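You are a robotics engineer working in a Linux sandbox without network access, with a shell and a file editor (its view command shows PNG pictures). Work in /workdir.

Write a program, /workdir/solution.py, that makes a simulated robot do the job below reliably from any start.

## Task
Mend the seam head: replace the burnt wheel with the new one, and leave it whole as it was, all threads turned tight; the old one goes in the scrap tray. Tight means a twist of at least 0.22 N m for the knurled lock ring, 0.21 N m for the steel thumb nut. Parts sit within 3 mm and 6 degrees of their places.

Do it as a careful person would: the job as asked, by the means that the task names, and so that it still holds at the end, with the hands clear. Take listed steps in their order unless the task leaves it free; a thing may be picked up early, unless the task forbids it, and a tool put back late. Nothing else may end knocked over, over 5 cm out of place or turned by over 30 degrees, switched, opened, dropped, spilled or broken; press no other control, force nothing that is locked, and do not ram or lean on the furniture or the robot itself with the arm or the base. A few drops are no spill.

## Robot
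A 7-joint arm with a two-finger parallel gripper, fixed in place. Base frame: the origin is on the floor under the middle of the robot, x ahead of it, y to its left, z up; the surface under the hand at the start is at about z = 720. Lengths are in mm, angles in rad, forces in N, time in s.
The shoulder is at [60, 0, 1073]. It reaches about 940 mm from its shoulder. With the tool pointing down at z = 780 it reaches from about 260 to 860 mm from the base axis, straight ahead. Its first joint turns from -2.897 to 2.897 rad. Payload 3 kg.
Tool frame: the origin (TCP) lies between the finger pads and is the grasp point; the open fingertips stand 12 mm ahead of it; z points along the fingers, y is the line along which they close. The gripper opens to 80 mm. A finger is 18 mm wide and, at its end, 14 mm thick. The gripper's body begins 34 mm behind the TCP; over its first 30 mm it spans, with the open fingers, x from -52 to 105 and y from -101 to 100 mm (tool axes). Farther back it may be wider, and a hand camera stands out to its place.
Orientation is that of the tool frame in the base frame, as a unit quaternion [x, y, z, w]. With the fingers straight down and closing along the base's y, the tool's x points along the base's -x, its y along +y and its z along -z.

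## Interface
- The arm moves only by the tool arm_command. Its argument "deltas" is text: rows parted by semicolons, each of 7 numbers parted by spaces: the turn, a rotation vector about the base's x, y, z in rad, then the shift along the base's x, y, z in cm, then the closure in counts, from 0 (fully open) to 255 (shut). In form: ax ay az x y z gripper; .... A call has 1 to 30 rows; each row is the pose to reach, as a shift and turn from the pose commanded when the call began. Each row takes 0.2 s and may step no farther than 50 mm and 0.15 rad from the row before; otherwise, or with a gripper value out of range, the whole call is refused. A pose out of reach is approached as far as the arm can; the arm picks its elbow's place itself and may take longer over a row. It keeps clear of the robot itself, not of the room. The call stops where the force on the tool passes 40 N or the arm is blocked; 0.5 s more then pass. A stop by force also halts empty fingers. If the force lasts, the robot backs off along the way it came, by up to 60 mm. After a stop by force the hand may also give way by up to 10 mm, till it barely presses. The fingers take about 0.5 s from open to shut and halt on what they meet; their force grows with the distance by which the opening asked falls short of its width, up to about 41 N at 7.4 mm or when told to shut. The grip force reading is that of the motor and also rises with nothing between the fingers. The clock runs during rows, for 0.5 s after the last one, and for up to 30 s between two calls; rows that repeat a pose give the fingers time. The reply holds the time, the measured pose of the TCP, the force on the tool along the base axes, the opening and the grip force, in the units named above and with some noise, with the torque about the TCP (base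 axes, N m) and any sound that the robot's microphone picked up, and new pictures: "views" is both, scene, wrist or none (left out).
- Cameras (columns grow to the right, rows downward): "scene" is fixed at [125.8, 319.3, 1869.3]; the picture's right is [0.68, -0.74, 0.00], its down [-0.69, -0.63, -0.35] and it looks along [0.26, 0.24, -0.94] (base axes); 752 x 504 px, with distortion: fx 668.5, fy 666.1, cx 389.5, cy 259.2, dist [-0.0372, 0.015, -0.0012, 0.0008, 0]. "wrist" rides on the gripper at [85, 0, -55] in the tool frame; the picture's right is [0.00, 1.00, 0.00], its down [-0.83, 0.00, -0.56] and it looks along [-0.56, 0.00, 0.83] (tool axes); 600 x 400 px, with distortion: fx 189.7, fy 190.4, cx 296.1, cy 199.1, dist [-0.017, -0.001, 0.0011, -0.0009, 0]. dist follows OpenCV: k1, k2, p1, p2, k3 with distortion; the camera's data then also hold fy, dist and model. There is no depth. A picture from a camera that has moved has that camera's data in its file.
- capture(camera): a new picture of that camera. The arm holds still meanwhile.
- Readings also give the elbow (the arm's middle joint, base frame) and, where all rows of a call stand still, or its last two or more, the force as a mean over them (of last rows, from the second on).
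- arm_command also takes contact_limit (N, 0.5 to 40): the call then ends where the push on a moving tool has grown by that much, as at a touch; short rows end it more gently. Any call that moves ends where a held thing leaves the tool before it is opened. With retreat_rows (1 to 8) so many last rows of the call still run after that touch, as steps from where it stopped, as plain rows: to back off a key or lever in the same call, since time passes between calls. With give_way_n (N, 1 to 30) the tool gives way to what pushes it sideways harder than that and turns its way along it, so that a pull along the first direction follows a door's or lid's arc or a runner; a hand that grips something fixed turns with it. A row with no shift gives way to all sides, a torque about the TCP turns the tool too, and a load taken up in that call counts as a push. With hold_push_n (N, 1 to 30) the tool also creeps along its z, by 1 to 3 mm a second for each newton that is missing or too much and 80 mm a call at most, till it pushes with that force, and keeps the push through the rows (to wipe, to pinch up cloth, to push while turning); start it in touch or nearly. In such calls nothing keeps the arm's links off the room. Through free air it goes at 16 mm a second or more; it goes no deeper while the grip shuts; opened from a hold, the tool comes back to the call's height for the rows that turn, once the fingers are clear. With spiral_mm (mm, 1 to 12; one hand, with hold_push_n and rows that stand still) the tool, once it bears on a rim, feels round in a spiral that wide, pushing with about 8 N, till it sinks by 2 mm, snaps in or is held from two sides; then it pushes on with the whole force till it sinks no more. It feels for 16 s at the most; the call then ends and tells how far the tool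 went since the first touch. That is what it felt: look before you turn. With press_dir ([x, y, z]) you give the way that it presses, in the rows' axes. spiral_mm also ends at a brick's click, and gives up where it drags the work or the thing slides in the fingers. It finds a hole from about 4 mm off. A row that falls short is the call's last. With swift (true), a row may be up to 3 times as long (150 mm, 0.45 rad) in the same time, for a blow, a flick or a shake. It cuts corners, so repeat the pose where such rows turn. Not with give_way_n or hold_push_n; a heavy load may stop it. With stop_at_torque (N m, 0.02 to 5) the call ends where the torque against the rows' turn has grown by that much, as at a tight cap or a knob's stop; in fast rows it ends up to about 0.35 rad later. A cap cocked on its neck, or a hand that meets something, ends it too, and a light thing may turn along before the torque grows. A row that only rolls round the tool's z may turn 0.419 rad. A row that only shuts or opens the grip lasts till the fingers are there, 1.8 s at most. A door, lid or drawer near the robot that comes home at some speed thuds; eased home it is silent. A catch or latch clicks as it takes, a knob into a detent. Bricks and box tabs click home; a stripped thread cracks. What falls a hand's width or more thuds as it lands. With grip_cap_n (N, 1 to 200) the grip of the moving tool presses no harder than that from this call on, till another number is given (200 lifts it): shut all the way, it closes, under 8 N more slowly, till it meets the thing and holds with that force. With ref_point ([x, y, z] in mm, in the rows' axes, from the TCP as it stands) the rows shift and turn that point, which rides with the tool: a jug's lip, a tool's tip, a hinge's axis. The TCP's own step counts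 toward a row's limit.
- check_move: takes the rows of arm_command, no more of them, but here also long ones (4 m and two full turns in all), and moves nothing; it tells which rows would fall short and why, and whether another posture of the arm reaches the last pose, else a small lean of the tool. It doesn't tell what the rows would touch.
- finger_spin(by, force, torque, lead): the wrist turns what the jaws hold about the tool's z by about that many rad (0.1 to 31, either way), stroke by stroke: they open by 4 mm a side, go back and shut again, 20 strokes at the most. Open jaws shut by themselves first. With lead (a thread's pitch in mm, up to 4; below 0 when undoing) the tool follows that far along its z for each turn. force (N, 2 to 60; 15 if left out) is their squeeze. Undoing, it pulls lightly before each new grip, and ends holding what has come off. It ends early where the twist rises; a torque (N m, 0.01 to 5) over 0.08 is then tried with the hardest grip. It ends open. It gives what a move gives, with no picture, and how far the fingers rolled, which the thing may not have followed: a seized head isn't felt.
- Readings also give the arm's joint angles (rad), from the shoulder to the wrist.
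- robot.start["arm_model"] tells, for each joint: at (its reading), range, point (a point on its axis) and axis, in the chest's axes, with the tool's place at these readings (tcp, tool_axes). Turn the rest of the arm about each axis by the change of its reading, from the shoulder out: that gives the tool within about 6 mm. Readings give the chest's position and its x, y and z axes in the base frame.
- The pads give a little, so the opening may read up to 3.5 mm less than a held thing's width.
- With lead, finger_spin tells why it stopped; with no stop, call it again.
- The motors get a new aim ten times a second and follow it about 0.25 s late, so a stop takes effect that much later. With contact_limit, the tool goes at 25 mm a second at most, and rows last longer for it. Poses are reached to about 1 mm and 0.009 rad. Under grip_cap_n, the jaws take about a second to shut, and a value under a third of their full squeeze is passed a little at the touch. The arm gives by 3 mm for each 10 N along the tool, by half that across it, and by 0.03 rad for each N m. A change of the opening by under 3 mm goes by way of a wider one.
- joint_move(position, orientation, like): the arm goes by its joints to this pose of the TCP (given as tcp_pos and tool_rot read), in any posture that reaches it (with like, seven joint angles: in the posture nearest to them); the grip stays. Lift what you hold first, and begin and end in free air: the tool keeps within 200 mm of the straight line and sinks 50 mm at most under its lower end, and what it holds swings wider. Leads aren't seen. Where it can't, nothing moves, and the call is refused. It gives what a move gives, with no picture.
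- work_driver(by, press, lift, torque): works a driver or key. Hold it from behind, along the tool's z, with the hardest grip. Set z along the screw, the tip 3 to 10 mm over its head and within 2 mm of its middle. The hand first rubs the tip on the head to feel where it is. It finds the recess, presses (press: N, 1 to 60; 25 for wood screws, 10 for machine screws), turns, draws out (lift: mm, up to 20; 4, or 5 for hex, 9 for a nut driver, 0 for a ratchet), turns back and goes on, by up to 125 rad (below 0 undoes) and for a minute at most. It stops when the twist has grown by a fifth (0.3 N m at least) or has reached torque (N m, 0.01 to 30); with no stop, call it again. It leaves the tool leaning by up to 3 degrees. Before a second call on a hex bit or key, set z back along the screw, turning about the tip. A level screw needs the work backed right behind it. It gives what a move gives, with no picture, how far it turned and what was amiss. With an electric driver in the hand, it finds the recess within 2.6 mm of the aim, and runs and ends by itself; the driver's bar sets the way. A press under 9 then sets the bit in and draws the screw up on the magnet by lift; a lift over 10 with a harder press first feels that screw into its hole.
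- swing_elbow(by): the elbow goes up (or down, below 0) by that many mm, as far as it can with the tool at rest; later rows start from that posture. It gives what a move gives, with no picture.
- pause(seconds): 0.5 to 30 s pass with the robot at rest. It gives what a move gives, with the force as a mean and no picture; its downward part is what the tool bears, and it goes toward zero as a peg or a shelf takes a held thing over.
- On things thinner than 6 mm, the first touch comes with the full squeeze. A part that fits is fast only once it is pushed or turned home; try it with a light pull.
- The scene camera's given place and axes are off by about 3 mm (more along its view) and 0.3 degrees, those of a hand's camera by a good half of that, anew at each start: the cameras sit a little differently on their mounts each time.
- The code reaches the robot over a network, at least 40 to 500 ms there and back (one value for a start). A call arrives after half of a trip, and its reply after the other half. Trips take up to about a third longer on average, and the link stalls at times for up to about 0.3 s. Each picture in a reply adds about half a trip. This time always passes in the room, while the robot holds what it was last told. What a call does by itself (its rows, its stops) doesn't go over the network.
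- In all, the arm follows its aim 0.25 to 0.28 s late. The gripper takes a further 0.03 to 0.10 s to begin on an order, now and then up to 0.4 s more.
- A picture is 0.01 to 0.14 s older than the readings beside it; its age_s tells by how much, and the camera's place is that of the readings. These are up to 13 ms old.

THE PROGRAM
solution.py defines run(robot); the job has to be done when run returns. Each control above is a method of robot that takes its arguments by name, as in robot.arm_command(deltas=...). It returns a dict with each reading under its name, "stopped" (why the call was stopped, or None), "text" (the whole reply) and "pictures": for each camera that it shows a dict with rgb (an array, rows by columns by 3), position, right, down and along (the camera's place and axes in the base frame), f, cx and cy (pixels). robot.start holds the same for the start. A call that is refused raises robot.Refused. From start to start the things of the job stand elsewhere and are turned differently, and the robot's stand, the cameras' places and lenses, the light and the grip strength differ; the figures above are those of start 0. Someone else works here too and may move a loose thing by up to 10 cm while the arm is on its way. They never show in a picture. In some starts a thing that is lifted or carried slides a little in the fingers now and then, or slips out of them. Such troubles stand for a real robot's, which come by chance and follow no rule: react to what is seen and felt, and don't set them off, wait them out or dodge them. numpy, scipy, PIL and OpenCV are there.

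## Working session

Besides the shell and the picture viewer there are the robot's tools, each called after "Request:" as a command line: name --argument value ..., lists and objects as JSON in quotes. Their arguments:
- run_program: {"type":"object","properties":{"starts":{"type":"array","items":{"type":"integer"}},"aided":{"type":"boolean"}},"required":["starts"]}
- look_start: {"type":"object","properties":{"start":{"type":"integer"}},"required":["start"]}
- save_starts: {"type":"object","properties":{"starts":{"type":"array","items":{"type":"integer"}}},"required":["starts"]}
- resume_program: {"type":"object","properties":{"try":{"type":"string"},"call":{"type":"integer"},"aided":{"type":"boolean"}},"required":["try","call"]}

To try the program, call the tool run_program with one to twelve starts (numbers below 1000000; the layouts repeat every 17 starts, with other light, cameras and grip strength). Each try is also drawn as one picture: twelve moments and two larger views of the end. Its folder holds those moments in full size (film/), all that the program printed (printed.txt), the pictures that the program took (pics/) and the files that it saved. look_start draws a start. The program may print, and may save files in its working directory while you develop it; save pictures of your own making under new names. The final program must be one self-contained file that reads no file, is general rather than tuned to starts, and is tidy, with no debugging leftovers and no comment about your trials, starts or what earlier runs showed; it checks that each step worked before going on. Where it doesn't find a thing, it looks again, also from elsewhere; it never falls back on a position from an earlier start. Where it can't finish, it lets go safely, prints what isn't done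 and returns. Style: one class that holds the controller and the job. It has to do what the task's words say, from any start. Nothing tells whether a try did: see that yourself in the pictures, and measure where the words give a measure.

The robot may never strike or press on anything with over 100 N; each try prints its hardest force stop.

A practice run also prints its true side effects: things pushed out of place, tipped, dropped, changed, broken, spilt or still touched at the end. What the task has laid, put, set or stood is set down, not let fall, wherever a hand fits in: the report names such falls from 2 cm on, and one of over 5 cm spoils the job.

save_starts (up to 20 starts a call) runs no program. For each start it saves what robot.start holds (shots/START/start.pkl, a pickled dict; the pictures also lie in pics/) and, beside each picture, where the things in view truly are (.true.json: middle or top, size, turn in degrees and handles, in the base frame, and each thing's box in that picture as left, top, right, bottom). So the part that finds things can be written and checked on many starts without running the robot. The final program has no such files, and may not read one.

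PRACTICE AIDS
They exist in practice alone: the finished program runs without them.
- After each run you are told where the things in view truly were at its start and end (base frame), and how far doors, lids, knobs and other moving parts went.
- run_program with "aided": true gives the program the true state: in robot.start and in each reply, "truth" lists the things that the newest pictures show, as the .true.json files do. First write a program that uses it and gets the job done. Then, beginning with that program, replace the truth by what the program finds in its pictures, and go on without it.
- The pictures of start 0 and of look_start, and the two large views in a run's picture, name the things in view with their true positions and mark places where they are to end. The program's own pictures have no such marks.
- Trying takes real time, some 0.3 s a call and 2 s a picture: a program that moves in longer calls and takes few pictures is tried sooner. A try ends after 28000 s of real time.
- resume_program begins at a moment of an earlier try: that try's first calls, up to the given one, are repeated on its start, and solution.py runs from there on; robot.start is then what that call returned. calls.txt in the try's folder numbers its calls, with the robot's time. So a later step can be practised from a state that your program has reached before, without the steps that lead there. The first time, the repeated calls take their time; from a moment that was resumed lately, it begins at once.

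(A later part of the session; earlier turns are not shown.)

```bash
cd /workdir && cat > solution.py <<'EOF'
import numpy as np
from scipy.spatial.transform import Rotation as R
def run(robot):
    r0 = R.from_quat(robot.start['tool_rot'])
    def show(tag, r):
        print(tag, 'z', r['tcp_pos'][2], 'turn deg', round(np.degrees((R.from_quat(r['tool_rot'])*r0.inv()).as_rotvec()[2]),1),
              'Tz', r['torque'][2], 'Fz', r['contact_force'][2], 'width', r['gripper_width'])
    show('at the end of tightening', robot.start)
    show('let go, 1 mm up', robot.arm_command(deltas='0 0 0 0 0 0 83; 0 0 0.02 0 0 0.1 83; 0 0 0.02 0 0 0.1 83'))
    show('gripped anew', robot.arm_command(deltas='0 0 0 0 0 0 255'))
    for k in range(4):
        r = robot.arm_command(deltas='0 0 -0.025 0 0 0 255')
        show('step', r)
        if r['torque'][2] > 0.36: break
EOF
```

```text
(no output)
```

Request:
resume_program --try "041_start94" --call 430

```text
start 94: the program ran to its end; ended at 804 s after 6 calls; force stops 0; side effects: none; picture: runs/042_start94/film.png
truly, at the start (base frame, mm): new wheel middle [652.0, 299.0, 731.0], turned 140.0 degrees; clamp flange middle [700.0, 100.0, 808.0], turned -90.0 degrees; fibre washer middle [700.0, 100.0, 818.0], turned -90.0 degrees; water swivel middle [700.0, 100.0, 854.0], turned -90.0 degrees; bearing bridge middle [700.0, 100.0, 873.0], turned -90.0 degrees; knurled lock ring middle [700.0, 100.0, 831.0], turned -90.0 degrees; steel thumb nut middle [700.0, 185.0, 888.0], turned -90.0 degrees; steel thumb nut middle [700.0, 15.0, 888.0], turned -90.0 degrees; burnt wheel middle [700.0, 100.0, 791.0], turned -90.0 degrees; scrap tray top [556.0, -59.0, 724.0], turned -125.0 degrees; scrap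 tray middle [556.0, -59.0, 732.0], turned -125.0 degrees
truly, at the end (base frame, mm): new wheel middle [700.0, 100.0, 791.0], turned 180.0 degrees; clamp flange middle [700.0, 100.0, 808.0], turned -91.0 degrees; fibre washer middle [700.0, 100.0, 818.0], turned -90.0 degrees; water swivel middle [541.0, 261.0, 732.0], turned -90.0 degrees; bearing bridge middle [440.0, 141.0, 726.0], turned -90.0 degrees; knurled lock ring middle [700.0, 100.0, 831.0], turned 7.0 degrees; steel thumb nut middle [541.0, 182.0, 729.0], turned -68.0 degrees; burnt wheel middle [555.0, -58.0, 735.0], turned -112.0 degrees; scrap tray top [556.0, -59.0, 724.0], turned -125.0 degrees; scrap tray middle [556.0, -59.0, 732.0], turned -125.0 degrees; leaflet middle [962.0, 348.0, 853.0], turned -72.0 degrees
at the end of tightening z 849.3 turn deg 0.0 Tz 0.34 Fz 0.4 width 40.4
let go, 1 mm up z 850.4 turn deg 0.3 Tz 0.02 Fz 0.7 width 54.1
gripped anew z 853.3 turn deg 0.5 Tz 0.04 Fz 3.2 width 14.8
step z 853.7 turn deg -0.6 Tz 0.21 Fz 5.4 width 14.2
step z 854.2 turn deg -2.1 Tz 0.19 Fz 5.4 width 13.2
step z 854.7 turn deg -3.3 Tz 0.34 Fz 8.2 width 12.2
step z 854.7 turn deg -4.8 Tz 0.24 Fz 7.8 width 12.2
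```

Request:
resume_program --try "041_start91" --call 432

```text
start 91: the program ran to its end; ended at 900 s after 4 calls; force stops 0; side effects: lock ring is still touched; picture: runs/043_start91/film.png
truly, at the start (base frame, mm): new wheel middle [713.0, 353.0, 731.0], turned 43.0 degrees; clamp flange middle [650.0, 150.0, 808.0], turned -90.0 degrees; fibre washer middle [650.0, 150.0, 818.0], turned -90.0 degrees; water swivel middle [650.0, 150.0, 854.0], turned -90.0 degrees; bearing bridge middle [650.0, 150.0, 873.0], turned -90.0 degrees; knurled lock ring middle [650.0, 150.0, 831.0], turned -90.0 degrees; steel thumb nut middle [650.0, 235.0, 888.0], turned -90.0 degrees; steel thumb nut middle [650.0, 65.0, 888.0], turned -90.0 degrees; burnt wheel middle [650.0, 150.0, 791.0], turned -90.0 degrees; scrap tray top [711.0, -38.0, 724.0], turned -87.0 degrees
truly, at the end (base frame, mm): new wheel middle [650.0, 150.0, 791.0], turned 90.0 degrees; clamp flange middle [650.0, 150.0, 808.0], turned -127.0 degrees; fibre washer middle [650.0, 150.0, 818.0], turned -88.0 degrees; water swivel middle [550.0, 311.0, 732.0], turned -90.0 degrees; bearing bridge middle [410.0, 150.0, 726.0], turned -90.0 degrees; knurled lock ring middle [650.0, 150.0, 831.0], turned 5.0 degrees; steel thumb nut middle [490.0, 228.0, 729.0], turned -67.0 degrees; steel thumb nut middle [491.0, 70.0, 729.0], turned -67.0 degrees; burnt wheel middle [709.0, -38.0, 735.0], turned -109.0 degrees; scrap tray top [711.0, -38.0, 724.0], turned -87.0 degrees; scrap tray middle [711.0, -38.0, 732.0], turned -87.0 degrees; leaflet middle [927.0, 340.0, 853.0], turned -95.0 degrees
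at the end of tightening z 848.7 turn deg 0.0 Tz 0.36 Fz -0.6 width 40.0
let go, 1 mm up z 849.8 turn deg 0.3 Tz -0.03 Fz 0.1 width 54.0
gripped anew z 849.7 turn deg 0.4 Tz 0.07 Fz 0.8 width 40.0
step z 849.7 turn deg -0.4 Tz 0.36 Fz -0.4 width 40.0
step z 849.7 turn deg -2.0 Tz 0.42 Fz 0.2 width 40.0
```

```bash
cd /workdir && cp core.py solution.py && cmp solution.py runs/041_start94/solution.py && echo same && grep -nE "open\(|pickle|truth|imwrite|\.save" solution.py; python -c "import ast;ast.parse(open('solution.py').read())"
```

```text
same
```

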